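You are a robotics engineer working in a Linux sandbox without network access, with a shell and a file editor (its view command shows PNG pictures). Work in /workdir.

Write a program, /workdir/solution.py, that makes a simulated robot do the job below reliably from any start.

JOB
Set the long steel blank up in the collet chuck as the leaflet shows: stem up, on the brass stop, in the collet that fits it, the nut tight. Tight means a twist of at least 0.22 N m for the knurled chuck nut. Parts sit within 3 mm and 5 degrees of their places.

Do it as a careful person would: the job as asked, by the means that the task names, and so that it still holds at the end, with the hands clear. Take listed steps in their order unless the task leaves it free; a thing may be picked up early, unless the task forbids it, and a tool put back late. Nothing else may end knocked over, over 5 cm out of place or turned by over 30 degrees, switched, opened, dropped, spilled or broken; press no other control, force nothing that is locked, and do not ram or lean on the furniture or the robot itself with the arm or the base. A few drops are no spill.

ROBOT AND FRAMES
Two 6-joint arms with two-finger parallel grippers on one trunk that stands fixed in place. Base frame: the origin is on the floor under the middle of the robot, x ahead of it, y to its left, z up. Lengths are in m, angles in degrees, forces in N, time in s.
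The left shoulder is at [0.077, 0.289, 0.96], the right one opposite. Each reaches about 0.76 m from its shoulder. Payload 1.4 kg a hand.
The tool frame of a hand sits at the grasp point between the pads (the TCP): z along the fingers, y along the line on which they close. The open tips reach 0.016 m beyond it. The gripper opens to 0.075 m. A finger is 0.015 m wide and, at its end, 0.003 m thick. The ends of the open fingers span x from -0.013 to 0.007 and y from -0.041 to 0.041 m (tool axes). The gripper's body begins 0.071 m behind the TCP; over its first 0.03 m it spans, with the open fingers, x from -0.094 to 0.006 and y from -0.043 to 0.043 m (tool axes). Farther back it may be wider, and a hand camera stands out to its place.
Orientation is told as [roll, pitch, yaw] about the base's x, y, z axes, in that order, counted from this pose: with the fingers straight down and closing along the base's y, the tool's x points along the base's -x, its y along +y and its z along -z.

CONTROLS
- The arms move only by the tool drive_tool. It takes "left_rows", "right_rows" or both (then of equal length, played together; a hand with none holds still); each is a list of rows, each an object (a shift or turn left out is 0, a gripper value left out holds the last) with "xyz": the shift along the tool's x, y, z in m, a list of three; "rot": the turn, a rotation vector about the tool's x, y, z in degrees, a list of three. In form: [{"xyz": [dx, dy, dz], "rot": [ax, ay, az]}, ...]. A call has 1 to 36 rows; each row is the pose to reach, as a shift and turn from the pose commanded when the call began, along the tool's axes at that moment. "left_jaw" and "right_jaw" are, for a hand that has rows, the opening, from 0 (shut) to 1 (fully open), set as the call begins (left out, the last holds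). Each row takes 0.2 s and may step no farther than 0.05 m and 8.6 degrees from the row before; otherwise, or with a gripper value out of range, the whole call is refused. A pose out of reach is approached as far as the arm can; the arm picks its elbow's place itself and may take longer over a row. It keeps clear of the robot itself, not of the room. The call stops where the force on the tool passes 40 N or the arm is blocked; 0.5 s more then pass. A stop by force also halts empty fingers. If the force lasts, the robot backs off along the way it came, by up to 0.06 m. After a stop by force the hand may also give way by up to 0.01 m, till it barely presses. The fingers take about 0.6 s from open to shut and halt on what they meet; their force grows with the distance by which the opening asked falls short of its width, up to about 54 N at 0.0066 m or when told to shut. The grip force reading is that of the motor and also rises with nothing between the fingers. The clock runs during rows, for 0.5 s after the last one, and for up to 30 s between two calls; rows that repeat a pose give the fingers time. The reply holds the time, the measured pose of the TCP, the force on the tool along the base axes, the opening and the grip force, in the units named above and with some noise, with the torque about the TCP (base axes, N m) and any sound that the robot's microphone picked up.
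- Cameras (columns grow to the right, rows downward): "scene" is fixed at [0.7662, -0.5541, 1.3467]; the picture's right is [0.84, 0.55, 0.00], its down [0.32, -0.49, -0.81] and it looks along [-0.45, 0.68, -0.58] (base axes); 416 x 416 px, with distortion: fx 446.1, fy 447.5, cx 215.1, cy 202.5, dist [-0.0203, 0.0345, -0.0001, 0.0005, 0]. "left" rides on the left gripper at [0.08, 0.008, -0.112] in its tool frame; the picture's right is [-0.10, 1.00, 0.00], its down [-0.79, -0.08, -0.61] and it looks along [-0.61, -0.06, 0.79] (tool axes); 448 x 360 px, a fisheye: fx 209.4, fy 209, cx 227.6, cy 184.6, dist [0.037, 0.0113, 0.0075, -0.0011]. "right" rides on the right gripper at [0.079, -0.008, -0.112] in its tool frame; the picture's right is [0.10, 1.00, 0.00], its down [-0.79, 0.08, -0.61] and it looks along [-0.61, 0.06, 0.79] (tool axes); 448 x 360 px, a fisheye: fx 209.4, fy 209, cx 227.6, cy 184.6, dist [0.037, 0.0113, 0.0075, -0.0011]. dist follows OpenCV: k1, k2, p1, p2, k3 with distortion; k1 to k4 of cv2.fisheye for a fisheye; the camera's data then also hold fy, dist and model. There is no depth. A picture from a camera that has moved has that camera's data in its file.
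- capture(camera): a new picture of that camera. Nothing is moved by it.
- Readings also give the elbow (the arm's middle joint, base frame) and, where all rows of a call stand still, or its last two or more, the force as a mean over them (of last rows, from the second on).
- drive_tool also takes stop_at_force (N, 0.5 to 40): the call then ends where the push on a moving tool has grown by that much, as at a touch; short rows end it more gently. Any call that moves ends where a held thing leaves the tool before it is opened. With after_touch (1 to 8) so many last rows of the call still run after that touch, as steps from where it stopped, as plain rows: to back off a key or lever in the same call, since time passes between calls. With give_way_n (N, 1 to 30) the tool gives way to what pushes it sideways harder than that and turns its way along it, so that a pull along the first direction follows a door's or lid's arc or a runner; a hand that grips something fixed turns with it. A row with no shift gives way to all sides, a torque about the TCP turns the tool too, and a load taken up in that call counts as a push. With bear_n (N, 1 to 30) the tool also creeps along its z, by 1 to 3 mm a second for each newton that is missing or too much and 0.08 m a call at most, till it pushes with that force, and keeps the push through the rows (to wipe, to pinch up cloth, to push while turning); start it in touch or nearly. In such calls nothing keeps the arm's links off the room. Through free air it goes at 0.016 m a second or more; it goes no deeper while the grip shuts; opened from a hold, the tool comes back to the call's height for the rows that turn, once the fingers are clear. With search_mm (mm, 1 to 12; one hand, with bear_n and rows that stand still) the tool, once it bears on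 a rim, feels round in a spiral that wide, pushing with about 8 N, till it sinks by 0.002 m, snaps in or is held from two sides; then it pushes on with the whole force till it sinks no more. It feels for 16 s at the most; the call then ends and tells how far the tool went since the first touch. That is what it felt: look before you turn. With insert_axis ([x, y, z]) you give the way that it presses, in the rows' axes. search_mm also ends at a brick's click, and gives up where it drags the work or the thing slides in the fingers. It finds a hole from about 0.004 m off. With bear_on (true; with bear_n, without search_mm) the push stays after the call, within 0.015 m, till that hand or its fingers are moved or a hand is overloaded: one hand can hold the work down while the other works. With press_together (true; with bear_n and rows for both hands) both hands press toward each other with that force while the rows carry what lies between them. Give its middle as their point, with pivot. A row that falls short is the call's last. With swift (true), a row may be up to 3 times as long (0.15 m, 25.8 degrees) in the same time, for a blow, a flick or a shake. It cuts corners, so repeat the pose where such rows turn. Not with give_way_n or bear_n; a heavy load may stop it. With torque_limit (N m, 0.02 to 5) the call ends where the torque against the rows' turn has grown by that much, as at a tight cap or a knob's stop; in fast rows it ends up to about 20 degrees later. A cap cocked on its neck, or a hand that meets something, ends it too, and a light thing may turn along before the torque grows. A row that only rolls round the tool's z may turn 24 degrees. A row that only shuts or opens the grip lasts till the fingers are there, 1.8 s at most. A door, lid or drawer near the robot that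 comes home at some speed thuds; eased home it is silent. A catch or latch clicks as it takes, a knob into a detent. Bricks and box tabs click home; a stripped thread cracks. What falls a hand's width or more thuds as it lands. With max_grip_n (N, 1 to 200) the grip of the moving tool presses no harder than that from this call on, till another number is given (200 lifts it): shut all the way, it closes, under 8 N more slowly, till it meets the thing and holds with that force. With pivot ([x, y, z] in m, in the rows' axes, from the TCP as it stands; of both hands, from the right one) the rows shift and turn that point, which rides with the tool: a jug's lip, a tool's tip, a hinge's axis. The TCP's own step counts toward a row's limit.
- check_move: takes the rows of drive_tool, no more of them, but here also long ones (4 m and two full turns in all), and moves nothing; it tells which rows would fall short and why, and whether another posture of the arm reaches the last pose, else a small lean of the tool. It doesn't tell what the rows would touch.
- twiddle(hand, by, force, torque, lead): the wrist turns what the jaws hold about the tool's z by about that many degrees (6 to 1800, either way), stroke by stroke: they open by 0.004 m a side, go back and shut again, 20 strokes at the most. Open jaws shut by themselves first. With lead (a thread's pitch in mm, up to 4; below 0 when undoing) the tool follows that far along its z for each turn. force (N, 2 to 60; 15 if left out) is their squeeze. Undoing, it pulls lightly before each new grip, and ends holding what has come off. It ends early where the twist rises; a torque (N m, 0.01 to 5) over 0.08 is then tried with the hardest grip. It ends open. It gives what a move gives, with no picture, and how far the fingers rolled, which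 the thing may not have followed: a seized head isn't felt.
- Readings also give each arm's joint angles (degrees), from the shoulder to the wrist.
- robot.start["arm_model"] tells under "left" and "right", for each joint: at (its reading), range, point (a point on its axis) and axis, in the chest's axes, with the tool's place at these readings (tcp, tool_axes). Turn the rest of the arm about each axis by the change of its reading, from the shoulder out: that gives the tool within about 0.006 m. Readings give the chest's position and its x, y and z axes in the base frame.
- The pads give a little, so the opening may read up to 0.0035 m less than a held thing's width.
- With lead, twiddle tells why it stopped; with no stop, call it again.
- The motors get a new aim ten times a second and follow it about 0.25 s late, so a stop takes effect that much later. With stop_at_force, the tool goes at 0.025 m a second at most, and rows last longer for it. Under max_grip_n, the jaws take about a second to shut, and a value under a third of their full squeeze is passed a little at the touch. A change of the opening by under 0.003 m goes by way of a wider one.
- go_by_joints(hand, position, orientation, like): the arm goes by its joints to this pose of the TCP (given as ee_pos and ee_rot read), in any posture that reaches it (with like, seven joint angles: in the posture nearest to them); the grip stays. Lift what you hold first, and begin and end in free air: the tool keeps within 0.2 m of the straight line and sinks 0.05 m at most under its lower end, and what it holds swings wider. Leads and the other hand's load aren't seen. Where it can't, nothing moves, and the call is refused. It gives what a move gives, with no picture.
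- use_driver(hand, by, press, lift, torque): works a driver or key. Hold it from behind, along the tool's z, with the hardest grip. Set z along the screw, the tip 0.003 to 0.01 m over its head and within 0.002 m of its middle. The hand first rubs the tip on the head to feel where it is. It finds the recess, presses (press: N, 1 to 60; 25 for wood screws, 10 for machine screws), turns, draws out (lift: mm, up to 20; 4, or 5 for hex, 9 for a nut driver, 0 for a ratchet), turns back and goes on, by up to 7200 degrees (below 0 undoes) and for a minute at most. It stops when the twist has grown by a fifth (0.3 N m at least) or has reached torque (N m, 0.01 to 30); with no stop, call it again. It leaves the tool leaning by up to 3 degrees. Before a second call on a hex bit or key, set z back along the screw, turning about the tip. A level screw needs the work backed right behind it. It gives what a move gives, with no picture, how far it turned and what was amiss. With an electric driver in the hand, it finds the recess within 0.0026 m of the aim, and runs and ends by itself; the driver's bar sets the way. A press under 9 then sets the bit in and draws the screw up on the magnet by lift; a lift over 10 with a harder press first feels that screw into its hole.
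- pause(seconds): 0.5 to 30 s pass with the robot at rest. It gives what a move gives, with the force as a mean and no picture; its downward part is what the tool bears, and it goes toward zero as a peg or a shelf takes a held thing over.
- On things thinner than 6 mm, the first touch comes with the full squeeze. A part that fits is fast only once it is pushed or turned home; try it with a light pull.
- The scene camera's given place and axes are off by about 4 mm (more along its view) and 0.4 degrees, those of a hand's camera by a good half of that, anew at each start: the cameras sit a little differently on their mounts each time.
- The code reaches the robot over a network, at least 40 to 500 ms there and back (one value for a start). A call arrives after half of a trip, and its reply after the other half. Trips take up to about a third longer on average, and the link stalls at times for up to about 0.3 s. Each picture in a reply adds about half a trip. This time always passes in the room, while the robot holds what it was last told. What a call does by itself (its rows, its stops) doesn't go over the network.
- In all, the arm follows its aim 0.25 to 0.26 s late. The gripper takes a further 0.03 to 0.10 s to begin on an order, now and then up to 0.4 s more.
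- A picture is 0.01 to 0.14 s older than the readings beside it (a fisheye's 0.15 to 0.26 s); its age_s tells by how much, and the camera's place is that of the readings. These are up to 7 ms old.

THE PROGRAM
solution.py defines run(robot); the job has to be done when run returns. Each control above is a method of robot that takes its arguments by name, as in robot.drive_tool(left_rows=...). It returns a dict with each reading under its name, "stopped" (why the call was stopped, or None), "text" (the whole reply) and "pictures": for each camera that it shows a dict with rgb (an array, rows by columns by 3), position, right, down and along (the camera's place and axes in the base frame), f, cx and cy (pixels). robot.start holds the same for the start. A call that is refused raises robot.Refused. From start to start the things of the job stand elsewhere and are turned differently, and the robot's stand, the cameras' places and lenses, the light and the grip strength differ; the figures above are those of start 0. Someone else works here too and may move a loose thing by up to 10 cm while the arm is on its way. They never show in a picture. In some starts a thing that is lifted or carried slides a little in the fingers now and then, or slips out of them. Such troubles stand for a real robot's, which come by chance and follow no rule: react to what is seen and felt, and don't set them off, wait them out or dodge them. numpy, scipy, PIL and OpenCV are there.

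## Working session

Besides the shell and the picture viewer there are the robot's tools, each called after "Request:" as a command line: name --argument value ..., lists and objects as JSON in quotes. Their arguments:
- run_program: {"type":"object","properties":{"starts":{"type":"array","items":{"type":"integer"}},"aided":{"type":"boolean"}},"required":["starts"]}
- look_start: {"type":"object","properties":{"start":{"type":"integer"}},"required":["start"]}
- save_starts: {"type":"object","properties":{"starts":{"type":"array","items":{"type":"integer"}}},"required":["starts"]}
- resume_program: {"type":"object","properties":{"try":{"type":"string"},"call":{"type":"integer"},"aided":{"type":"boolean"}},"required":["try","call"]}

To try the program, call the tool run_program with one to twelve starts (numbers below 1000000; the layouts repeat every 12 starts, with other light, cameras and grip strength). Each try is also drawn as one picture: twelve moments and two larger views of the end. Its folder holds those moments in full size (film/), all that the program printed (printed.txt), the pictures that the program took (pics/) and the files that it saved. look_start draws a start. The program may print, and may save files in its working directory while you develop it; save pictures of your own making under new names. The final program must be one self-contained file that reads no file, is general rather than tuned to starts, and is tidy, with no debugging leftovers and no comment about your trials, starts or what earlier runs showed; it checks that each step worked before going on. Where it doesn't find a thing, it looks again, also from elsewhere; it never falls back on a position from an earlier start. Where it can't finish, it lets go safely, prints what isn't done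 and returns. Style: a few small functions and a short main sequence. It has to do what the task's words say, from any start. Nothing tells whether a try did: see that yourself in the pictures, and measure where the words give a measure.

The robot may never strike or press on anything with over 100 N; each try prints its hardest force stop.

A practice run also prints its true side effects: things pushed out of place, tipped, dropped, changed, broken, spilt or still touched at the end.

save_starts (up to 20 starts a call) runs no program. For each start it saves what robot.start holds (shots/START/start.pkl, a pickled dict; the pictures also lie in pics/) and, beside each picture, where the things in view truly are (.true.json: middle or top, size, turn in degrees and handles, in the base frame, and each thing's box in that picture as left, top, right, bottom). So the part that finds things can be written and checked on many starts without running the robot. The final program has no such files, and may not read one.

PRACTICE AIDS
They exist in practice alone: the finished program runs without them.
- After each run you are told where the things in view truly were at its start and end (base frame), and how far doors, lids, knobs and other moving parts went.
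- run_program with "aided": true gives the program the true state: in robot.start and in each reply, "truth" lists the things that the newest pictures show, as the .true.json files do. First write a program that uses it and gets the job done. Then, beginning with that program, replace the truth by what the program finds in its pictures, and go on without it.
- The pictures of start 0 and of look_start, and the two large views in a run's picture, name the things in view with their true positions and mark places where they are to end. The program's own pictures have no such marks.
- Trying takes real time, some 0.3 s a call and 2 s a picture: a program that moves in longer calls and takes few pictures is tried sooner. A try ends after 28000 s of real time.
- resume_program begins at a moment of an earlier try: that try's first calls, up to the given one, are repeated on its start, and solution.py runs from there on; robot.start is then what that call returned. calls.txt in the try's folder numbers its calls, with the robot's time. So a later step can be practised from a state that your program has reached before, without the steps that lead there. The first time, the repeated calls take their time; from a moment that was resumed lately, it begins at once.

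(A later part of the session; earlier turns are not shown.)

```bash
cd /workdir/dev; cat p3.py
```

```text
# ---------------------------------------------------------------- the parts

def margins(x, y, z, roll, pitch):
    """How far a part may be shifted (mm) and tilted (degrees) about the place where it is gripped."""
    return np.array([x * MM, y * MM, z * MM, roll * DEG, pitch * DEG, 1e-6])


LOOSE = margins(4, 4, 4, 8, 8)
PROPPED = 105  # the tilt of a lying blank whose foot rests on something


class Patch:
    """A turned piece of a part: its colour, the share of it that has this colour, and what it is seen on. One that the
    rest of the part may hide is granted some likeness in any case."""

    def __init__(self, colour, fill, ground, radius, low, high, granted=0):
        self.colour, self.fill, self.ground, self.granted = colour, fill, ground, granted
        self.middle, circle = (low + high) / 2 * MM * Z, heading(np.arange(12) * 30 * DEG)
        heights = np.interp(circle[:, :1], [-0.7, 0.7], [low, high]) * Z
        self.probes = np.r_[0.7 * radius * circle + 0.85 * heights + 0.15 * heights.mean(0),
                            (radius + 5) * circle + heights + 3 * circle[:, :1] * Z] * MM

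    def likeness(self, views, places, axis):
        """For each of these places of the part's foot, how much the views look like the piece, alone on its ground."""
        total, weight = 0, 0.2 * len(views) ** 0.5
        for view in views:
            sight = places - view.camera()[:3, 3]
            side = unit(np.cross(axis, sight))
            axes = np.stack([np.cross(axis, side) * np.sign(sight @ axis)[:, None], side, axis + 0 * side], 1)
            colours = view.colours(places[:, None] + self.probes @ axes)
            seen, same, ground = (mask.reshape(-1, 2, 12).mean(2).T for mask in
                                  (np.isfinite(colours[0]), self.colour(*colours), self.ground(*colours)))
            (inside, outside), ground = same / (seen + 1e-3), ground[1] / (seen[1] + 1e-3)
            like = np.minimum(inside / self.fill, 1) * (1 - outside) ** 2 * np.minimum(0.45 + ground, 1)
            total, weight = total + like * seen.prod(0), weight + seen.prod(0)
        return self.granted + (1 - self.granted) * total / weight


class Outline:
    """The outline of a convex turned piece of a part, at which a tint falls off."""

    def __init__(self, tint, *profile):
        self.tint, self.solid = tint, turned_solid(*profile)

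    def marks(self, view, frame):
        """Points of the part along the outline in a view, and the outward normals in the picture."""
        pixels = view.pixels(placed(frame, self.solid))
        hull = cv2.convexHull(np.float32(pixels), returnPoints=False)[:, 0]
        hull = np.r_[hull, hull[0]]
        sides = np.diff(pixels[hull], axis=0)
        run = np.r_[0, np.cumsum(norm(sides, axis=1))]
        spots = np.arange(0.01, run[-1], 2.5)
        points = np.transpose([np.interp(spots, run, column) for column in self.solid[hull].T])
        return points, unit(sides[np.searchsorted(run, spots) - 1] @ [[0, -1], [1, 0]])

    def contrast(self, view, pixels, normals):
        fall = view.tone(self.tint, pixels - normals) - view.tone(self.tint, pixels + normals)
        return np.clip(np.nan_to_num(fall if fall.ndim == 2 else norm(fall, axis=2)) / 25, -0.3, 1 / self.tint.ndim)


class Band(Outline):
    """A painted band round a part; its two edges show where it faces the camera."""

    def marks(self, view, frame):
        first, second = self.solid.reshape(2, -1, 3)
        face = unit(np.cross(np.cross(Z, first), second - first))
        shown = (face * unit(placed(inv(frame), view.camera()[:3, 3]) - first)).sum(1) > 0.3
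        points, across = np.r_[first[shown], second[shown]], np.r_[second[shown], first[shown]]
        here, onward, beyond = (view.pixels(placed(frame, at))
                                for at in (points, points + np.cross(Z, points) / 99, across))
        normals = unit(onward - here) @ [[0, -1], [1, 0]]
        return points, normals * np.sign(((here - beyond) * normals).sum(1, keepdims=True))


class Bore(Outline):
    """The edge of a hole in an end of a part; it shows while that end faces the camera."""

    def marks(self, view, frame):
        points, normals = super().marks(view, frame)
        sight = unit(placed(inv(frame), view.camera()[:3, 3]) - self.solid.mean(0))
        shown = np.full(len(points), sight[2] * (1 if self.solid[0, 2] else -1) > 0.3)
        return points[shown], normals[shown]


class Part:
    """A turned part. Its frame lies at its foot, z along its axis. Sizes (mm) are its radius, its length, where it is
    gripped and how far the fingertips reach past that. Heights are those of its foot where it stands, meets the chuck,
    is let go and sits. Looks are the tilts at which it can rest, the usual one first, each with the patches that it
    then shows."""

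    def __init__(self, belief, name, sizes, heights, looks, outlines, sleeve=None):
        self.belief, self.name, self.looks, self.outlines, self.sleeve = belief, name, looks, outlines, sleeve
        self.radius, self.length, self.grip, self.depth = np.multiply(sizes, MM)
        self.stand, self.rim, self.drop, self.seat = np.multiply(heights, MM)
        self.rim_spheres = turned_solid((sizes[0] - 3, 3), (sizes[0] - 3, sizes[1] / 3))[::8]
        self.anchor, self.holder, self.fallen, self.sleeved = None, None, False, False
        belief.put(name + " swell", np.zeros(3), 0.5)

    def put(self, frame, doubt, holder=None, sleeved=False):
        """Take the part to be at this pose, within these margins."""
        self.anchor, self.holder, self.sleeved = inv(holder.tcp()) @ frame if holder else frame, holder, sleeved
        self.belief.put(self.name, np.zeros(6), doubt)

    def conform(self, sigma):
        """If the part is where it was put, within these margins, hold it to that; tell whether it is."""
        off = self.belief[self.name]
        doubt = self.belief.spread(self.name) + np.diag(sigma ** 2 + margins(0.7, 0.7, 0.7, 1.5, 1.5) ** 2)
        log('  conform', self.name, round(off @ inv(doubt) @ off, 1), (off[:5] / [MM, MM, MM, DEG, DEG]).round(1))
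        if off @ inv(doubt) @ off > 16:
            return False
        self.belief.update([self.name], lambda: (self.belief[self.name] / sigma)[:, None] / 10, trust=10)
        return True

    def rests_flat(self):
        """Hold the part to the level on which it was found; heights are less sure far from the chuck."""
        level = 1 + (norm(self.foot()[:2] - self.belief["chuck"][:2]) / 0.11) ** 2
        return self.conform(margins(level, 99, 99, 99, 1) if is_lying(self.frame())
                            else margins(99, 99, level, 0.5, 0.5))

    def frame(self):
        frame = self.anchor @ pose(self.grip * Z) @ pose(*self.belief[self.name].reshape(2, 3)) @ pose(-self.grip * Z)
        return self.holder.tcp() @ frame if self.holder else frame

    def foot(self):
        return self.frame()[:3, 3]

    def waist(self):
        """The point of its axis at which it is gripped."""
        return placed(self.frame(), self.grip * Z)

    def likeness(self, view):
        """How well a view shows the part's colour where the part is taken to be."""
        frame = self.frame()
        patch = min(self.looks, key=lambda look: abs(np.cos(look[0] * DEG) - frame[2, 2]))[1]
        return patch.likeness([view], frame[None, :3, 3], frame[:3, 2])[0]

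    def posts(self):
        frame = self.frame()
        spine = placed(frame, np.linspace(0, self.length * Z, 6)[0 if frame[2, 2] < 0.9 else 5:])
        return [(x, y, self.radius, z + self.radius * norm(frame[:2, 2])) for x, y, z in spine]

    def attitudes(self, tilt, level):
        """Its poses when it rests with this tilt at this height; half a turn will do where its ends have one colour."""
        height = {0: self.grip, 180: self.length - self.grip}.get(tilt, self.radius)
        turns = [0] if tilt % 180 == 0 else range(90, 270, 15) if self.name in ("stop", "nut") else range(0, 360, 15)
        return [pose((BENCH + level + height) * Z, turn * DEG * Z) @ pose(turn=tilt * DEG * Y) @ pose(-self.grip * Z)
                for turn in turns]


def is_lying(frame):
    return abs(frame[2, 2]) < 0.7


def make_parts(belief):
    brass, black = Patch(is_brass, 0.9, is_green, 8, 0, 30), Patch(is_black, 0.85, is_green, 21, 0, 24)
    head, band = Patch(is_red, 0.35, is_green, 12.8, 26, 36), Patch(is_red, 0.3, is_green, 18, 27.5, 27.5)
    cone, tail = Patch(is_steel, 0.6, is_green, 10, 0, 22), Patch(is_steel, 0.7, is_green, 10.3, 0, 0)
    shank = Patch(is_ground_steel, 0.65, lambda r, g, b: r < 115, 6, 0, 62)
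    stem = Patch(is_black, 0.3, lambda r, g, b: g > 55, 2.1, 66, 85)
    low_stem = Patch(lambda r, g, b: r < 45, 0.3, lambda r, g, b: g > 45, 2.1, 66, 85, 0.25)
    sleeve = Patch(is_white, 0.55, is_grey, 10.5, 0, 15)
    return [Part(belief, "stop", (8.3, 30, 23, 7), (0, 76, 66, 20), [(0, brass), (90, brass)],
                 [Outline(YELLOW, (6.8, 0), (7.8, 1), (7.8, 28.5), (6.4, 29.8))]),
            Part(belief, "collet", (13, 36, 30, 19), (0, 76, 69, 50), [(0, head), (82, head, cone), (180, tail, band)],
                 [Band(RED, (10.25, 35.8), (7.55, 35.8)), Band(RED, (12.3, 25.7), (12.8, 29.5)),
                  Outline(ANY_TINT, (8.35, 0), (12.8, 29), (10.1, 35.8))]),
            Part(belief, "blank", (6, 85, 49, 7), (10, 86, 54, 50),
                 [(0, stem, sleeve), (0, stem), (90, shank, low_stem), (PROPPED, shank, low_stem)],
                 [Outline(-BRIGHT, (2.1, 66.5), (2.1, 83.6)),
                  Outline(ANY_TINT, (5, 0), (5.8, 1), (5.8, 61.8), (2.1, 66.5))],
                 [sleeve, Outline(BRIGHT, (11, 0.5), (11, 14.5))]),
            Part(belief, "nut", (21, 26, 15, 7), (0, 93, 70, 68), [(tilt, black) for tilt in (0, 90, 180, 270)],
                 [Outline(-BRIGHT, (20.9, 0), (20.9, 20), (16.5, 25.3)),
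                  Bore(ANY_TINT, (7.1, 25.3)), Bore(-BRIGHT, (15.9, 0))])]


def spot(bench, views, part, level, tilt, *patches):
    """Where the views look most like a part that rests at this level with this tilt: (likeness, frame)."""
    def coloured(views, cells):
        return sum(cv2.dilate(np.uint8(patches[0].colour(*colours)), np.ones((cells, cells)))
                   - 0.5 * np.isfinite(colours[0]) for colours in (view.colours(places) for view in views)) > 0

    centre, attitudes = bench.chuck(0) + 0.08 * bench.leaflet[:3, 0], part.attitudes(tilt, level)
    places = grid(np.r_[centre[:2], placed(attitudes[0], patches[0].middle)[2]], 0.36, 2 * MM)
    if part.name == "blank" and tilt:  # much else is grey: only what has turned so since the first views counts
        places = places[coloured(views, 3) & ~coloured(bench.views[:8], 3)]
    else:
        places = places[coloured(views, 11)]
    places = places[bench.vacant(places)]
    if not len(places):
        return
    feet = [places - attitude[:3, :3] @ patches[0].middle for attitude in attitudes]
    like = np.prod([[patch.likeness(views, at, attitude[:3, 2]) for at, attitude in zip(feet, attitudes)]
                    for patch in patches], 0) ** (1 / len(patches))
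    nearby = [norm((places - part.waist())[:, :2], axis=1) < 0.08] if part.fallen and part.anchor is not None else []
    for searched in [True, True] + nearby:
        turn, best = np.unravel_index((like * searched).argmax(), like.shape)
        distance = norm(places - places[best], axis=1)
        peak = (distance < 0.007) & (like[turn] >= 0.9 * like[turn, best])
        yield like[turn, best], pose(feet[turn][peak].mean(0), rotvec(attitudes[turn]))
        like[:, distance < 0.03] = 0


GUESSES = np.random.default_rng(0).normal(size=(1000, 6))


def snap(view, part, outlines):
    """The likely change of a part's pose at which its outlines meet the most contrast in a view."""
    frame, camera, best = part.frame(), view.camera(), np.zeros((1, 6))
    marks = [outline.marks(view, frame) for outline in outlines]
    root = np.linalg.cholesky(part.belief.spread(part.name) + np.diag([1, 1, 1, 0, 0, 0]) * MM ** 2)
    for spread in (1.2, 0.4, 0.15):
        guesses = np.r_[best, np.resize(best, GUESSES.shape) + spread * GUESSES]
        shift, turn = np.split((guesses @ root.T)[:, None], 2, axis=2)
        score = -0.005 * (guesses ** 2).sum(1) * sum(len(points) for points, _ in marks)
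        for outline, (points, normals) in zip(outlines, marks):
            moved = placed(frame, points + shift + np.cross(turn, points - part.grip * Z))
            score += outline.contrast(view, view.pixels(moved, camera), normals).sum(1)
        best = guesses[np.argsort(-score)[:5]]
    return root @ best[0]


def edges(view, part, outlines, hidden, reach):
    """The edges in a view along a part's outlines: their points of the part, normals, pixels and outline numbers; and,
    for each outline, which of its points are in sight."""
    rows, in_sight = [], []
    for n, outline in enumerate(outlines):
        points, normals = outline.marks(view, part.frame())
        points, normals = points[points[:, 2] > hidden], normals[points[:, 2] > hidden]
        pixels = view.pixels(placed(part.frame(), points))
        found, steep = steepest(lambda at: view.tone(outline.tint, at, 200), pixels, normals, reach)
        rows.append(np.c_[points, normals, found, np.full(len(found), n)][steep > 5])
        in_sight.append(np.isfinite(view.at(pixels)[:, 0]))
    return *np.split(np.concatenate(rows), [3, 5, 7], axis=1), in_sight


def fit(view, part, hidden=-1, credit=1):
    """Fit a part's outlines, above a hidden length, to a view; tell the share of them found, or 0 if it is small.
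    The share passes that of the first outline, which tells the part's ends apart, by `credit` at most."""
    belief, swell = part.belief, part.name + " swell"
    outlines = part.outlines + part.sleeve[1:] if part.sleeved else part.outlines
    belief.loosen(swell, 0.22, keep=0.9)
    belief.loosen(part.name, margins(0.5, 0.5, 0.5, 0.1, 0.1))
    prior = belief.mean.copy(), belief.cov
    belief.mean[belief.slots[part.name]] += snap(view, part, outlines)
    for reach in (2.5, 2):
        points, normals, found, which, in_sight = edges(view, part, outlines, hidden, reach)
        belief.mean, belief.cov = prior[0].copy(), prior[1]
        if len(points) < 12 or np.concatenate(in_sight).mean() < (0.3 if part.holder else 0.6):
            return 0

        def misfit():
            miss = (view.pixels(placed(part.frame(), points)) - found) * normals
            return (miss.sum(1, keepdims=True) + belief[swell][which.astype(int)]) / 0.3

        belief.update([part.name, swell], misfit, trust=0.3)
    met, sought = np.bincount(np.int32(which[abs(misfit()) < 2.5]), minlength=1), [seen.sum() for seen in in_sight]
    log('   per', part.name, met, sought)
    share = min(met.sum() / sum(sought), credit + (met[0] + 1) / (sought[0] + 1))
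    note_fit(view, part, found, points, share, misfit(), which)
    if share < 0.4:
        belief.mean, belief.cov = prior
    return share * (share >= 0.4)


def fit_views(views, part, frame, again=True):
    """Fit a part that rests at about this pose to several views; tell how well they show it there."""
    part.put(frame, LOOSE)
    if part.sleeve and frame[2, 2] > 0.9 and part.sleeve[0].likeness(views, frame[None, :3, 3], Z)[0] > 0.25:
        part.put(frame, margins(4, 4, 4, 1.5, 1.5), sleeved=True)
    nearest_first = sorted(views, key=lambda view: norm((view.camera() - frame)[:3, 3]))
    shares = [fit(view, part, credit=0.2 if is_lying(frame) else 1) for view in nearest_first]
    flat = again and part.rests_flat()
    log('fit_views', part.name, np.array(shares), flat)
    if again and not flat and part.fallen:
        return fit_views(views, part, part.frame(), again=False)
    upright = flat and not is_lying(frame)
    part.belief.loosen(part.name, margins(3, 3, 2, 0.3, 0.3) if upright else margins(3, 3, 3, 4, 4))
    return np.mean(sorted(shares)[-3:]) * (1 if flat else 0.85)


def locate(bench, views, part, least):
    """Search the whole work place for a part: (score, frame) of the best find, which is kept if it scores enough."""
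    before, sleeved = part.anchor if part.anchor is None else part.frame(), part.sleeved
    rests = product((0, BOARD), part.looks) if part.fallen else [(part.stand, part.looks[0])]
    spotted = sorted((find for level, look in rests for find in spot(bench, views, part, level, *look)),
                     key=lambda find: -find[0])
    for like, f in spotted[:6]: log('spot', part.name, round(like, 2), placed(f, part.length / 2 * Z).round(4) * 1000, f[:3, 2])
    fitted = [(like ** 0.5 * fit_views(views, part, frame), frame)
              for like, frame in spotted if like > max(0.2, spotted[0][0] / 2)]
    score, frame = max([(0, before)] + fitted, key=lambda find: find[0])
    if score > least:
        fit_views(views, part, frame)
    elif fitted:
        part.put(before, LOOSE, sleeved=sleeved)
    log('locate', part.name, round(score, 2), *([] if part.anchor is None else [placed(part.frame(), part.length / 2 * Z).round(4) * 1000, part.frame()[:3, 2]]), tr(part.name))
    return score, frame


def look_round(bench, point):
    """Views of a place on the bench from several sides, by the hand that is best placed for it."""
    point = np.r_[point[:2], BENCH + 0.02]
    arm = min(bench.arms, key=lambda arm: abs(point[1] - arm.shoulder[1]) - 0.2 * (arm.calibrated + (arm is bench.arm)))
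    use(bench, arm)
    views = [bench.look(arm)]
    for turn, lean in ((-35, 15), (0, 5), (35, 15)):
        goals = (vantage(bench, arm, point, bearing(arm, point) + turn * DEG, lean * DEG, back)
                 for back in (0.14, 0.2, 0.27))
        goal = next((goal for goal in goals if goal is not None), None)
        if goal is not None:
            travel(bench, arm, goal, JAW)
            views.append(bench.look(arm))
    return views


def hunt(bench, part):
    """Look for a part where it last was, then all over the work place. A doubtful find gets a closer look."""
    last = [] if part.anchor is None else [part.waist()]
    around = [bench.chuck(0) + bench.leaflet[:3, :2] @ shift for shift in ((0.08, 0), (0.1, -0.15), (0.08, 0.12))]
    for point in last + around:
        for least in (0.5, 0.33):
            views = look_round(bench, point)
            score, frame = locate(bench, views, part, least)
            if score > least:
                for other in [other for other in bench.loose if other is not part]:
                    locate(bench, views, other, 0.6)
                return
            part.fallen = True
            if score < 0.15:
                break
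            point = placed(frame, part.length / 2 * Z)
    raise Trouble(f"the {part.name} was not found")
```

```bash
cd /workdir/dev; grep -n "FINGER\b" p1.py | head; grep -n -A3 "^FINGER" p1.py; grep -n "BOARD" p1.py; cat b.sh; cat inj4.py; cat t78.py; cat dbg.py 2>/dev/null | head -80; ls
```

```text
66:FINGER = np.array([[-57, 1.9, -43.6], [-6.5, 0, 15.5], [5.7, 0, 15.2], [6.1, 2.55, 15.6],
66:FINGER = np.array([[-57, 1.9, -43.6], [-6.5, 0, 15.5], [5.7, 0, 15.2], [6.1, 2.55, 15.6],
67-                   [6.1, 7.4, -11.8], [7.5, 25.5, -58.8]]) * MM
68-
69-
11:BENCH, BOARD, MOUTH = 0.72, 0.01, 0.076
cd /workdir/dev; cat p1.py p2.py p3.py p4.py dbg.py $1 > ../solution.py


# ---- drops put in for practice
_travel, _seat = travel, seat
def travel(bench, arm, goal, width=None):
    if arm.held and arm.held.name in DBG['drop']:
        DBG['drop'].remove(arm.held.name); way = route(bench, arm, goal, 0); k = min(DBG['rng'].integers(1, 6), len(way) - 1)
        arm.drive(way[:k]); part, arm.held = arm.held, None
        jolt = pose(np.r_[DBG['rng'].normal(0, .004, 2), 0]); arm.drive([jolt @ way[k - 1]])
        arm.drive([jolt @ w for w in way[k:k + 2]], 2 * part.radius + 0.006); log('DROP', part.name, part.foot() * 1000); arm.held = part
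        arm.drive([arm.tcp()], 0)
    _travel(bench, arm, goal, width)
def seat(bench, part):
    if 'drop' not in DBG or part.name == 'stop':
        DBG['rng'] = np.random.default_rng(int(bench.robot.start['pictures']['left']['rgb'].sum())); DBG['drop'] = list(DROPS); DBG['failed'] = 0
    if part.name == 'nut': return
    _seat(bench, part)
def tighten(bench, nut): pass
DROPS = ('blank',)
# plans at the end state of failed runs
from t63 import *
def end_state(run,name):
    b=bench_of(run); _,V,L=load(run); T=open(f'/workdir/runs/{run}/out.txt').read()
    for v in V:
        if v.arm: v.arm=b.arms[v.name=='right']
    E=[v for v in V if 'est' in v.r]; restore(b,E[-1]); b.views=[v for v in V if v.arm]
    k=[p.name for p in b.loose].index(name)
    for p in b.loose[:k]: b.posts['nose'].append((*b.chuck(0)[:2],p.radius,BENCH+p.seat+p.length))
    b.loose=b.loose[k:]; tr=truth(L); c=tr['collet board']; ch=placed(pose(c['centre'],c['yaw']*DEG*Z),[.160,-.054,0]); d=np.r_[b.chuck(0)[:2]-ch[:2],0]
    for p in b.loose:
        m=re.findall(r'locate %s \S+ \[([^]]*)\] \[([^]]*)\]'%p.name,T)[-1]; ax=unit(np.array(m[1].split(),float)); c=np.array(tr[TN[p.name]]['centre'])+d
        tilt=tr[TN[p.name]]['tilt']; p.put(pose(c,np.arctan2(ax[1],ax[0])*Z)@pose(turn=tilt*DEG*Y)@pose(-p.length/2*Z),LOOSE)
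    return b,b.loose[0]
if __name__=='__main__':
  for a in sys.argv[1:]:
    run,name=a.split(':'); b,p=end_state(run,name); t=time.time()
    try: plan_grip(b,p); print(a,S.DBG['out'][-1][:150],round(time.time()-t))
    except Trouble: print(a,'X',len(holds(b,p,p.frame())),round(time.time()-t))


# ---- development wrapper
import pickle as _pickle, time as _time, traceback as _tb
np.set_printoptions(suppress=True, linewidth=220, precision=2)
DBG = {'log': [], 'out': [], 'truth': {}}
def log(*a): DBG['out'].append(f"[{len(DBG['log'])}] " + ' '.join(' '.join(str(x).split()) for x in a))
class _Rec:
    def __init__(s, robot):
        s.robot, s.start, s.Refused = robot, robot.start, robot.Refused
        DBG['truth'].update({t['name']: t for t in robot.start.get('truth', [])})
    def __getattr__(s, name):
        def call(**kw):
            r = getattr(s.robot, name)(**kw)
            DBG['log'].append([name, kw, r])
            DBG['truth'].update({t['name']: t for t in r.get('truth', [])})
            extra = [l for l in r['text'].split('\n') if not l.startswith(('left', 'right', 'chest', 'clock', 'taken', 'stops so far'))]
            if r['stopped'] or extra: log('   !', name, r['stopped'], extra)
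            return r
        return call
_register = Bench.register
def _reg(self, view, seen):
    px = view.pixels(list(seen.values())); P = lambda: view.pixels(np.array([p for _, p in self.landmarks()])[list(seen)])
    a = norm(P() - px, axis=1); t = view.hand(); _register(self, view, seen); d = view.hand()
    DBG['log'][-1][2]['seen'] = ([self.landmarks()[i][0] for i in seen], list(seen), px)
    log('  reg', view.arm.side[0], ''.join(map(str, seen)), a.max().round(1), norm(P() - px, axis=1).max().round(1), ((d[:3, 3] - t[:3, 3]) * 1000).round(1))
Bench.register = _reg
_look = Bench.look
def _lk(self, arm):
    v = _look(self, arm); DBG['log'][-1][2]['est'] = dict(q=v.q, width=v.width, hand=v.hand(), mount=arm.mount(), chuck=self.belief['chuck'], belief=(self.belief.mean.copy(), self.belief.cov.copy(), dict(self.belief.slots)))
    return v
Bench.look = _lk
TN = {'stop': 'depth stop', 'collet': 'red-ringed collet', 'blank': 'long steel blank', 'nut': 'knurled chuck nut'}
def tr(n):
    t = DBG['truth'].get(TN[n]); return t and f"{n}:{np.round(np.array(t['centre']) * 1000)} tilt {t['tilt']} yaw {t['yaw']}"
def log_truth(): log('truth', *[tr(n) for n in TN])
def note_fit(view, part, found, points, share, miss, which):
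    DBG['last'] = (found, points, miss, which)
    f = part.frame(); DBG['log'][-1][2].setdefault('fits', []).append((part.name, f, found, view.pixels(placed(f, points)), view.pixels(placed(f, part.length / 2 * Z)), share))
    log('  fit', part.name, round(share, 2), 'mid', (placed(f, part.length / 2 * Z) * 1000).round(1), 'd', (part.belief[part.name][:5] / [MM, MM, MM, DEG, DEG]).round(1), 'swell', part.belief[part.name + ' swell'].round(1), tr(part.name))
def note_held(bench, part):
    t = DBG['truth'].get(TN[part.name]); c = DBG['truth'].get('collet board')
    if not t: return
    ch = placed(pose(c['centre'], c['yaw'] * DEG * Z), [0.160, -0.054, 0]); f = part.frame()
    e = placed(f, part.length / 2 * Z) - bench.chuck(0) - (t['centre'] - np.r_[ch[:2], BENCH])
    log('  held', part.name, 'err', (e * 1000).round(1), 'tilt', round(np.degrees(np.arccos(f[2, 2])), 1), t['tilt'], 'foot', ((part.foot() - bench.chuck(0)) * 1000).round(1))
_run = run
def run(robot):
    DBG.update(log=[], out=[], truth={}); t = _time.process_time()
    try: _run(_Rec(robot))
    except Exception as e: DBG['out'].append(_tb.format_exc()); print('CRASH', repr(e)[:200])
    log('cpu', _time.process_time() - t)
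    open('out.txt', 'w').write('\n'.join(DBG['out']) + '\n')
    _pickle.dump((robot.start, DBG['log']), open('log.pkl', 'wb'))
b.sh
ba.pkl
bak020
bak022
bak026
bak028
bak031
bak034
bak035
bak037
bak039
bak040
bak042
bak043
bak047
base.py
cam.py
cov.pkl
dbg.py
dims1.py
dims2.py
e1.py
e2.py
e3.py
e4.py
e5.py
e6.py
e7.py
ed.py
ev.sh
fake.py
final.py
fits.py
fv.py
inj.py
inj2.py
inj3.py
inj4.py
kin.py
leaf.py
mont.py
moved.py
o.sh
obs.pkl
off.py
p.sh
p1.py
p2.py
p3.py
p3_old.py
p4.py
p4_old.py
partpics.py
probe_body.py
pv.py
r.sh
rb.sh
rings.py
s.sh
t1.py
t10.py
t11.py
t12.py
t13.py
t14.py
t15.py
t16.py
t17.py
t18.py
t19.py
t2.py
t20.py
t21.py
t22.py
t23.py
t24.py
t25.py
t26.py
t27.py
t28.py
t29.py
t3.py
t30.py
t31.py
t32.py
t33.py
t34.py
t35.py
t36.py
t37.py
t38.py
t39.py
t4.py
t40.py
t41.py
t42.py
t43.py
t44.py
t45.py
t46.py
t47.py
t48.py
t49.py
t5.py
t50.py
t51.py
t52.py
t53.py
t54.py
t55.py
t56.py
t57.py
t58.py
t59.py
t6.py
t60.py
t61.py
t62.py
t63.py
t64.py
t65.py
t66.py
t67.py
t68.py
t69.py
t7.py
t70.py
t71.py
t72.py
t73.py
t74.py
t75.py
t76.py
t77.py
t78.py
t79.py
t8.py
t80.py
t81.py
t82.py
t83.py
t84.py
t85.py
t86.py
t9.py
tv.py
x_hand.py
x_scan.py
zf.py
```

```bash
cd /workdir/dev; sed -n '/^def is_/,/^class View/p' p1.py | head -90; cat final.py; tail -5 ../runs/047_start605/calls.txt
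```

```text
def is_green(r, g, b):
    return (g > 1.08 * r) & (g > 1.08 * b) & (g > 30)


def is_teal(r, g, b):
    return (b > 1.17 * r) & (g > 1.1 * r) & (b > 0.98 * g) & (b < 1.35 * g)


def is_white(r, g, b):
    return (r > 115) & (g < 1.08 * r)


def is_steel(r, g, b):
    return (r > 75) & (g < 1.08 * r) & (b > 0.8 * r)


def is_ground_steel(r, g, b):
    return (r > 75) & (g < 1.07 * r) & (b > 0.83 * r) & (b < 0.98 * r)


def is_brass(r, g, b):
    return (r > 1.4 * b) & (g > 1.4 * b) & (g > 0.65 * r)


def is_red(r, g, b):
    return (r > 1.12 * g) & (r - g > 3.5 * (g - b)) & (r > 1.15 * b) & (r > 60)


def is_black(r, g, b):
    return (r < 64) & (g < 60) & (g < 1.12 * r + 5)


def is_grey(r, g, b):
    return (r < 115) & (g < 1.06 * r) & (b < 1.25 * r)


def is_plastic(r, g, b):
    return (r > 1.6 * g) & (g > 1.4 * b) | (b > 1.8 * r) & (b > 1.4 * g)


class View:
import re, ast, builtins
src=''.join(open(f'/workdir/dev/p{i}.py').read() for i in (1,2,3,4))
out=[l for l in src.split('\n') if not re.search(r'(?<![.\w])(log|note_fit|note_held|log_truth)\(',l)]
src='\n'.join(out).replace('stopped = arm.shift(frame','arm.shift(frame')
open('/workdir/solution.py','w').write(src)
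tree=ast.parse(src)
names=[n for n in ast.walk(tree) if isinstance(n,ast.Name)]; loads={n.id for n in names if isinstance(n.ctx,ast.Load)}
attrs={n.attr for n in ast.walk(tree) if isinstance(n,ast.Attribute) and isinstance(n.ctx,ast.Load)}
defined={n.id for n in names if isinstance(n.ctx,ast.Store)}|{n.name for n in ast.walk(tree) if isinstance(n,(ast.FunctionDef,ast.ClassDef))}|{a.arg for a in ast.walk(tree) if isinstance(a,ast.arg)}|{(a.asname or a.name) for a in ast.walk(tree) if isinstance(a,ast.alias)}|{'trouble'}
print('undefined',loads-defined-set(dir(builtins)))
print('unused',{d for d in defined-loads-attrs if not d.startswith('_')})
print('unused attrs',{n.attr for n in ast.walk(tree) if isinstance(n,ast.Attribute) and isinstance(n.ctx,ast.Store)}-attrs)
for f in ast.walk(tree):
    if isinstance(f,ast.FunctionDef):
        N=[n for n in ast.walk(f) if isinstance(n,ast.Name)]
        u=({n.id for n in N if isinstance(n.ctx,ast.Store)}|{a.arg for a in f.args.args})-{n.id for n in N if isinstance(n.ctx,ast.Load)}-{'_','self','r','g','b'}
        if u: print(f.name,u)
        if f.end_lineno-f.lineno>26: print('long',f.name,f.end_lineno-f.lineno)
L=src.split('\n'); print(len(L),'lines; over 120:',sum(len(l)>120 for l in L),'max',max(map(len,L)))
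306 637.1 s capture
307 640.0 s drive_tool
308 642.0 s drive_tool
309 646.6 s drive_tool
310 650.0 s drive_tool
```

```bash
cd /workdir/runs; for d in 02[0-9]_* 03* 04*; do [ -f $d/printed.txt ] || continue; n=$(grep -c "did not get" $d/printed.txt); s=$(grep -o "Stopped, since [^.]*" $d/printed.txt); if [ $n -gt 0 ] || [ -n "$s" ]; then echo "$d miss=$n $(grep 'did not get' $d/printed.txt | awk '{print $NF}' | sort | uniq -c | tr -s ' \n' ' ') | $s"; fi; done; ls -d 02[0-9]_* 03* 04* | wc -l; cat 02[0-9]_*/printed.txt 03*/printed.txt 04*/printed.txt | grep slipped | sort | uniq -c
```

```text
020_start11 miss=2  2 stop  | 
022_start23 miss=2  2 nut  | 
024_start16 miss=0  | Stopped, since the collet is out of reach
024_start18 miss=0  | Stopped, since the collet is out of reach
024_start19 miss=0  | Stopped, since the collet was not found
024_start20 miss=0  | Stopped, since the collet is out of reach
027_start33 miss=0  | Stopped, since the arm was stopped on its way: stopped in row 14 (right hand): the force on the tool passed its limit at 42 N (the readings are from after the stop); the commanded pose is now the measured one
028_start33 miss=0  | Stopped, since the blank could not be brought to the chuck
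028_start43 miss=0  | Stopped, since the blank was not found
029_start52 miss=0  | Stopped, since the blank is out of reach
030_start57 miss=4  4 blank  | 
030_start60 miss=8  8 blank  | 
030_start61 miss=1  1 collet  | 
032_start76 miss=0  | Stopped, since the chuck was not found
034_start83 miss=4  1 collet 1 nut 2 stop  | 
034_start84 miss=2  2 stop  | 
034_start85 miss=3  1 blank 1 nut 1 stop  | 
034_start86 miss=1  1 collet  | 
034_start87 miss=3  1 blank 2 collet  | 
034_start88 miss=3  1 blank 1 collet 1 stop  | 
034_start89 miss=3  1 blank 1 collet 1 stop  | 
034_start90 miss=3  1 collet 1 nut 1 stop  | 
036_start99 miss=0  | Stopped, since the stop is out of reach
039_start4118 miss=0  | Stopped, since the blank is out of reach
040_start49 miss=0  | Stopped, since the blank was not found
040_start50 miss=0  | Stopped, since the blank is out of reach
040_start55 miss=0  | Stopped, since the blank was not found
040_start56 miss=0  | Stopped, since the blank is out of reach
040_start59 miss=2  2 blank  | Stopped, since the blank could not be brought to the chuck
041_start49 miss=0  | Stopped, since the blank is out of reach
041_start52 miss=0  | Stopped, since the blank is out of reach
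041_start54 miss=0  | Stopped, since the collet is out of reach
041_start56 miss=0  | Stopped, since the blank was not found
041_start57 miss=0  | Stopped, since the blank is out of reach
041_start59 miss=0  | Stopped, since the blank is out of reach
044_start63003 miss=2  2 stop  | 
046_start327 miss=0  | Stopped, since the stop is out of reach
047_start605 miss=8  8 stop  | Stopped, since the stop could not be brought to the chuck
235
     84 the blank slipped out of the fingers
     57 the collet slipped out of the fingers
     39 the nut slipped out of the fingers
     56 the stop slipped out of the fingers
```

```bash
cd /workdir/dev; cat p1.py | sed -n '1,12p;/^class View/,/^def ring_matches/p' | head -130; cat t63.py | head -30; cat inj2.py | tail -22
```

```text
"""Set the long steel blank up in the collet chuck: brass stop, collet, blank, nut."""
from itertools import product

import cv2
import numpy as np
from numpy.linalg import inv, norm
from scipy.spatial.transform import Rotation

MM, DEG = 0.001, np.pi / 180
X, Y, Z = np.eye(3)
BENCH, BOARD, MOUTH = 0.72, 0.01, 0.076

class View:
    """A picture, balanced on the green of the bench, and the way from places to its pixels."""

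    def __init__(self, picture, arm=None):
        self.lens, self.arm = picture, arm
        self.given = np.eye(4)
        self.given[:3] = np.transpose([picture[key] for key in ("right", "down", "along", "position")])
        rgb = np.float32(picture["rgb"])
        r, g, b = cv2.split(cv2.blur(rgb, (5, 5)) + 4)
        bench = rgb[(g * g > 1.25 * r * b) & (g > 35)]
        self.rgb = rgb * np.float32([95, 112, 95]) / np.median(bench, 0) if len(bench) > 500 else rgb
        self.open = cv2.erode(np.uint8(r + g + b > 18), np.ones((3, 3)), borderValue=0)
        if arm:
            self.q, self.width = arm.q, arm.width
            self.open = cv2.circle(self.open * 0, (round(picture["cx"]), round(picture["cy"])), 238, 1, -1)
            for piece in arm.pieces():
                corners = cv2.convexHull(np.int32(self.pixels(piece, arm.mount()).round()))
                cv2.fillConvexPoly(self.open, corners, 0)
            self.open = cv2.erode(self.open, np.ones((3, 3)), borderValue=0)

    def hand(self):
        return self.arm.tcp(self.q)

    def camera(self):
        return self.hand() @ self.arm.mount() if self.arm else self.given

    def pixels(self, points, camera=None):
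        x, y, z = np.moveaxis(placed(inv(self.camera() if camera is None else camera), points), -1, 0)
        lens, radius = self.lens, np.hypot(x, y) + 1e-9
        fisheye = lens.get("model") == "fisheye"
        ideal = np.arctan2(radius, z) if fisheye else radius / np.maximum(z, 0.01)
        terms = enumerate(lens.get("dist", [])[:4 if fisheye else 2], 1)
        scale = ideal * (1 + sum(k * ideal ** (2 * n) for n, k in terms)) / radius
        return np.stack([lens["cx"] + lens["f"] * x * scale, lens["cy"] + lens.get("fy", lens["f"]) * y * scale], -1)

    def at(self, pixels):
        """The colours at an array of pixels; NaN where the camera sees nothing or its own hand."""
        table = np.resize(np.float32(pixels), (pixels.size // 512 + 1, 256, 2))
        colours = cv2.remap(self.rgb, table, None, cv2.INTER_CUBIC)
        colours[cv2.remap(self.open, table, None, cv2.INTER_NEAREST) == 0] = np.nan
        return np.resize(colours, (*pixels.shape[:-1], 3))

    def tone(self, tint, pixels, floor=20):
        """How much of a tint there is at these pixels; with a low floor, shade only adds a constant."""
        return np.log((np.maximum(self.at(pixels), 0) + floor) / (80 + floor)) @ tint * (80 + floor)

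    def colours(self, points):
        return np.moveaxis(self.at(self.pixels(points)) + 4, -1, 0)

    def shows(self, test, points):
        return test(*self.colours(points))


def grid(centre, half, step):
    ticks = np.arange(-round(half / step), round(half / step) + 1) * step
    return centre + ticks[:, None, None] * X + ticks[None, :, None] * Y


def share(mask, inner, outer, step):
    """For each cell of a grid, the share of the ring round it in which the mask holds."""
    radius = norm(grid(0, outer, step), axis=2)
    ring = np.float32((radius >= inner) & (radius <= outer))
    return cv2.filter2D(np.float32(mask), -1, ring / ring.sum(), borderType=cv2.BORDER_CONSTANT)


def summit(before, top, after):
    """Where the parabola through three evenly spaced values has its top."""
    return np.clip(0.5 * (before - after) / np.minimum(before - 2 * top + after, -1e-6), -1, 1)


# name: tint, inner and outer radius, darkness of the middle, height
RINGS = {"chuck": (BRIGHT, 2.0 * MM, 4.9 * MM, 0.9, BENCH + 12.5 * MM),
         "yellow ring": (YELLOW, 5 * MM, 10.7 * MM, 0, BENCH + 46.3 * MM),
         "blue ring": (BLUE, 4 * MM, 10.7 * MM, 0, BENCH + 46.3 * MM),
         "collet seat": (BRIGHT, 10.2 * MM, 13.7 * MM, 0, BENCH + 17.7 * MM),
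         "stop seat": (BRIGHT, 8.5 * MM, 12.2 * MM, 0, BENCH + 14.9 * MM)}
BOLTS = np.array([[-41, -32.5, 0], [41, -32.5, 0], [41, 32.5, 0], [-41, 32.5, 0]]) * MM


def ring_matches(view, name, centre, reach, step=0.5 * MM):
from off import *
import re, time
rng=np.random.default_rng(0)
def bench_of(run):
    b,V,L=load(run); T=open(f'/workdir/runs/{run}/out.txt').read(); S.DBG['log']=[[0,0,{}]]
    k=int(re.search(r'\[(\d+)\] plan stop',T)[1]); W=[v for v in V if v.i<=k and v.arm]
    restore(b,W[-1]); b.views=W; scene=V[0]; b.leaflet=find_leaflet([scene],next(chuck_candidates([scene]))); b.posts=find_posts(b)
    for p in b.loose:
        m=re.search(r'locate %s \S+ \[([^]]*)\]'%p.name,T); c=np.array(m[1].split(),float)/1000
        p.put(pose(c-p.length/2*Z),LOOSE)
    return b
def samples(b,p,n):
    c=p.foot(); out=[]
    while len(out)<n:
        at=c*[1,1,0]+np.r_[rng.normal(0,.035,2),BENCH+p.radius]; yaw=rng.uniform(0,360)
        f=pose(at,yaw*DEG*Z)@pose(turn=90*DEG*Y)@pose(-p.length/2*Z)
        sp=placed(f,np.linspace(0,p.length*Z,5))
        if b.clearance(np.c_[sp+.005*Z,np.full(5,min(p.radius,.01))],[p.name])>0: out.append(f)
    return out
if __name__=='__main__':
    res=[]
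    for run in sorted(glob.glob('/workdir/runs/03[256]*')):
        run=run.split('/')[-1]
        try: b=bench_of(run)
        except Exception as e: print(run,e); continue
        for p in list(b.loose)[:3]:
            for f in samples(b,p,3):
                sk=(0, 20, -20, 40, -40) if p.name=='blank' else (0,)
                ok=any(holds(b,p,f,5,(s,)) for s in sk)
                res.append((run,p.name,f,ok))
def travel(bench, arm, goal, width=None):
    if arm.held and arm.held.name in DBG['drop']:
        DBG['drop'].remove(arm.held.name); way = route(bench, arm, goal, 0); k = min(DBG['rng'].integers(1, 12), len(way) - 1)
        arm.drive(way[:k]); part, arm.held = arm.held, None
        arm.drive(way[k:k + 2], 2 * part.radius + 0.006); log('DROP', part.name, part.foot() * 1000); arm.held = part
        arm.drive([arm.tcp()], 0)
    _travel(bench, arm, goal, width)
def seat(bench, part):
    if 'drop' not in DBG or part.name == 'stop':
        DBG['rng'] = np.random.default_rng(int(bench.robot.start['pictures']['left']['rgb'].sum())); DBG['drop'] = list(DROPS); DBG['failed'] = 0
    if part.name == 'nut': return
    try: _seat(bench, part)
    except Trouble as e:
        print('FAIL', e); log('FAIL', e)
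        if bench.arm.held: put_down(bench)
        DBG['failed'] = 1
_is_seated = is_seated
def is_seated(bench, part):
    near = norm((part.foot() - bench.chuck(part.drop))) < 0.008
    return _is_seated(bench, part) or DBG['failed'] and near
def tighten(bench, nut): pass
DROPS = ('blank',)
```

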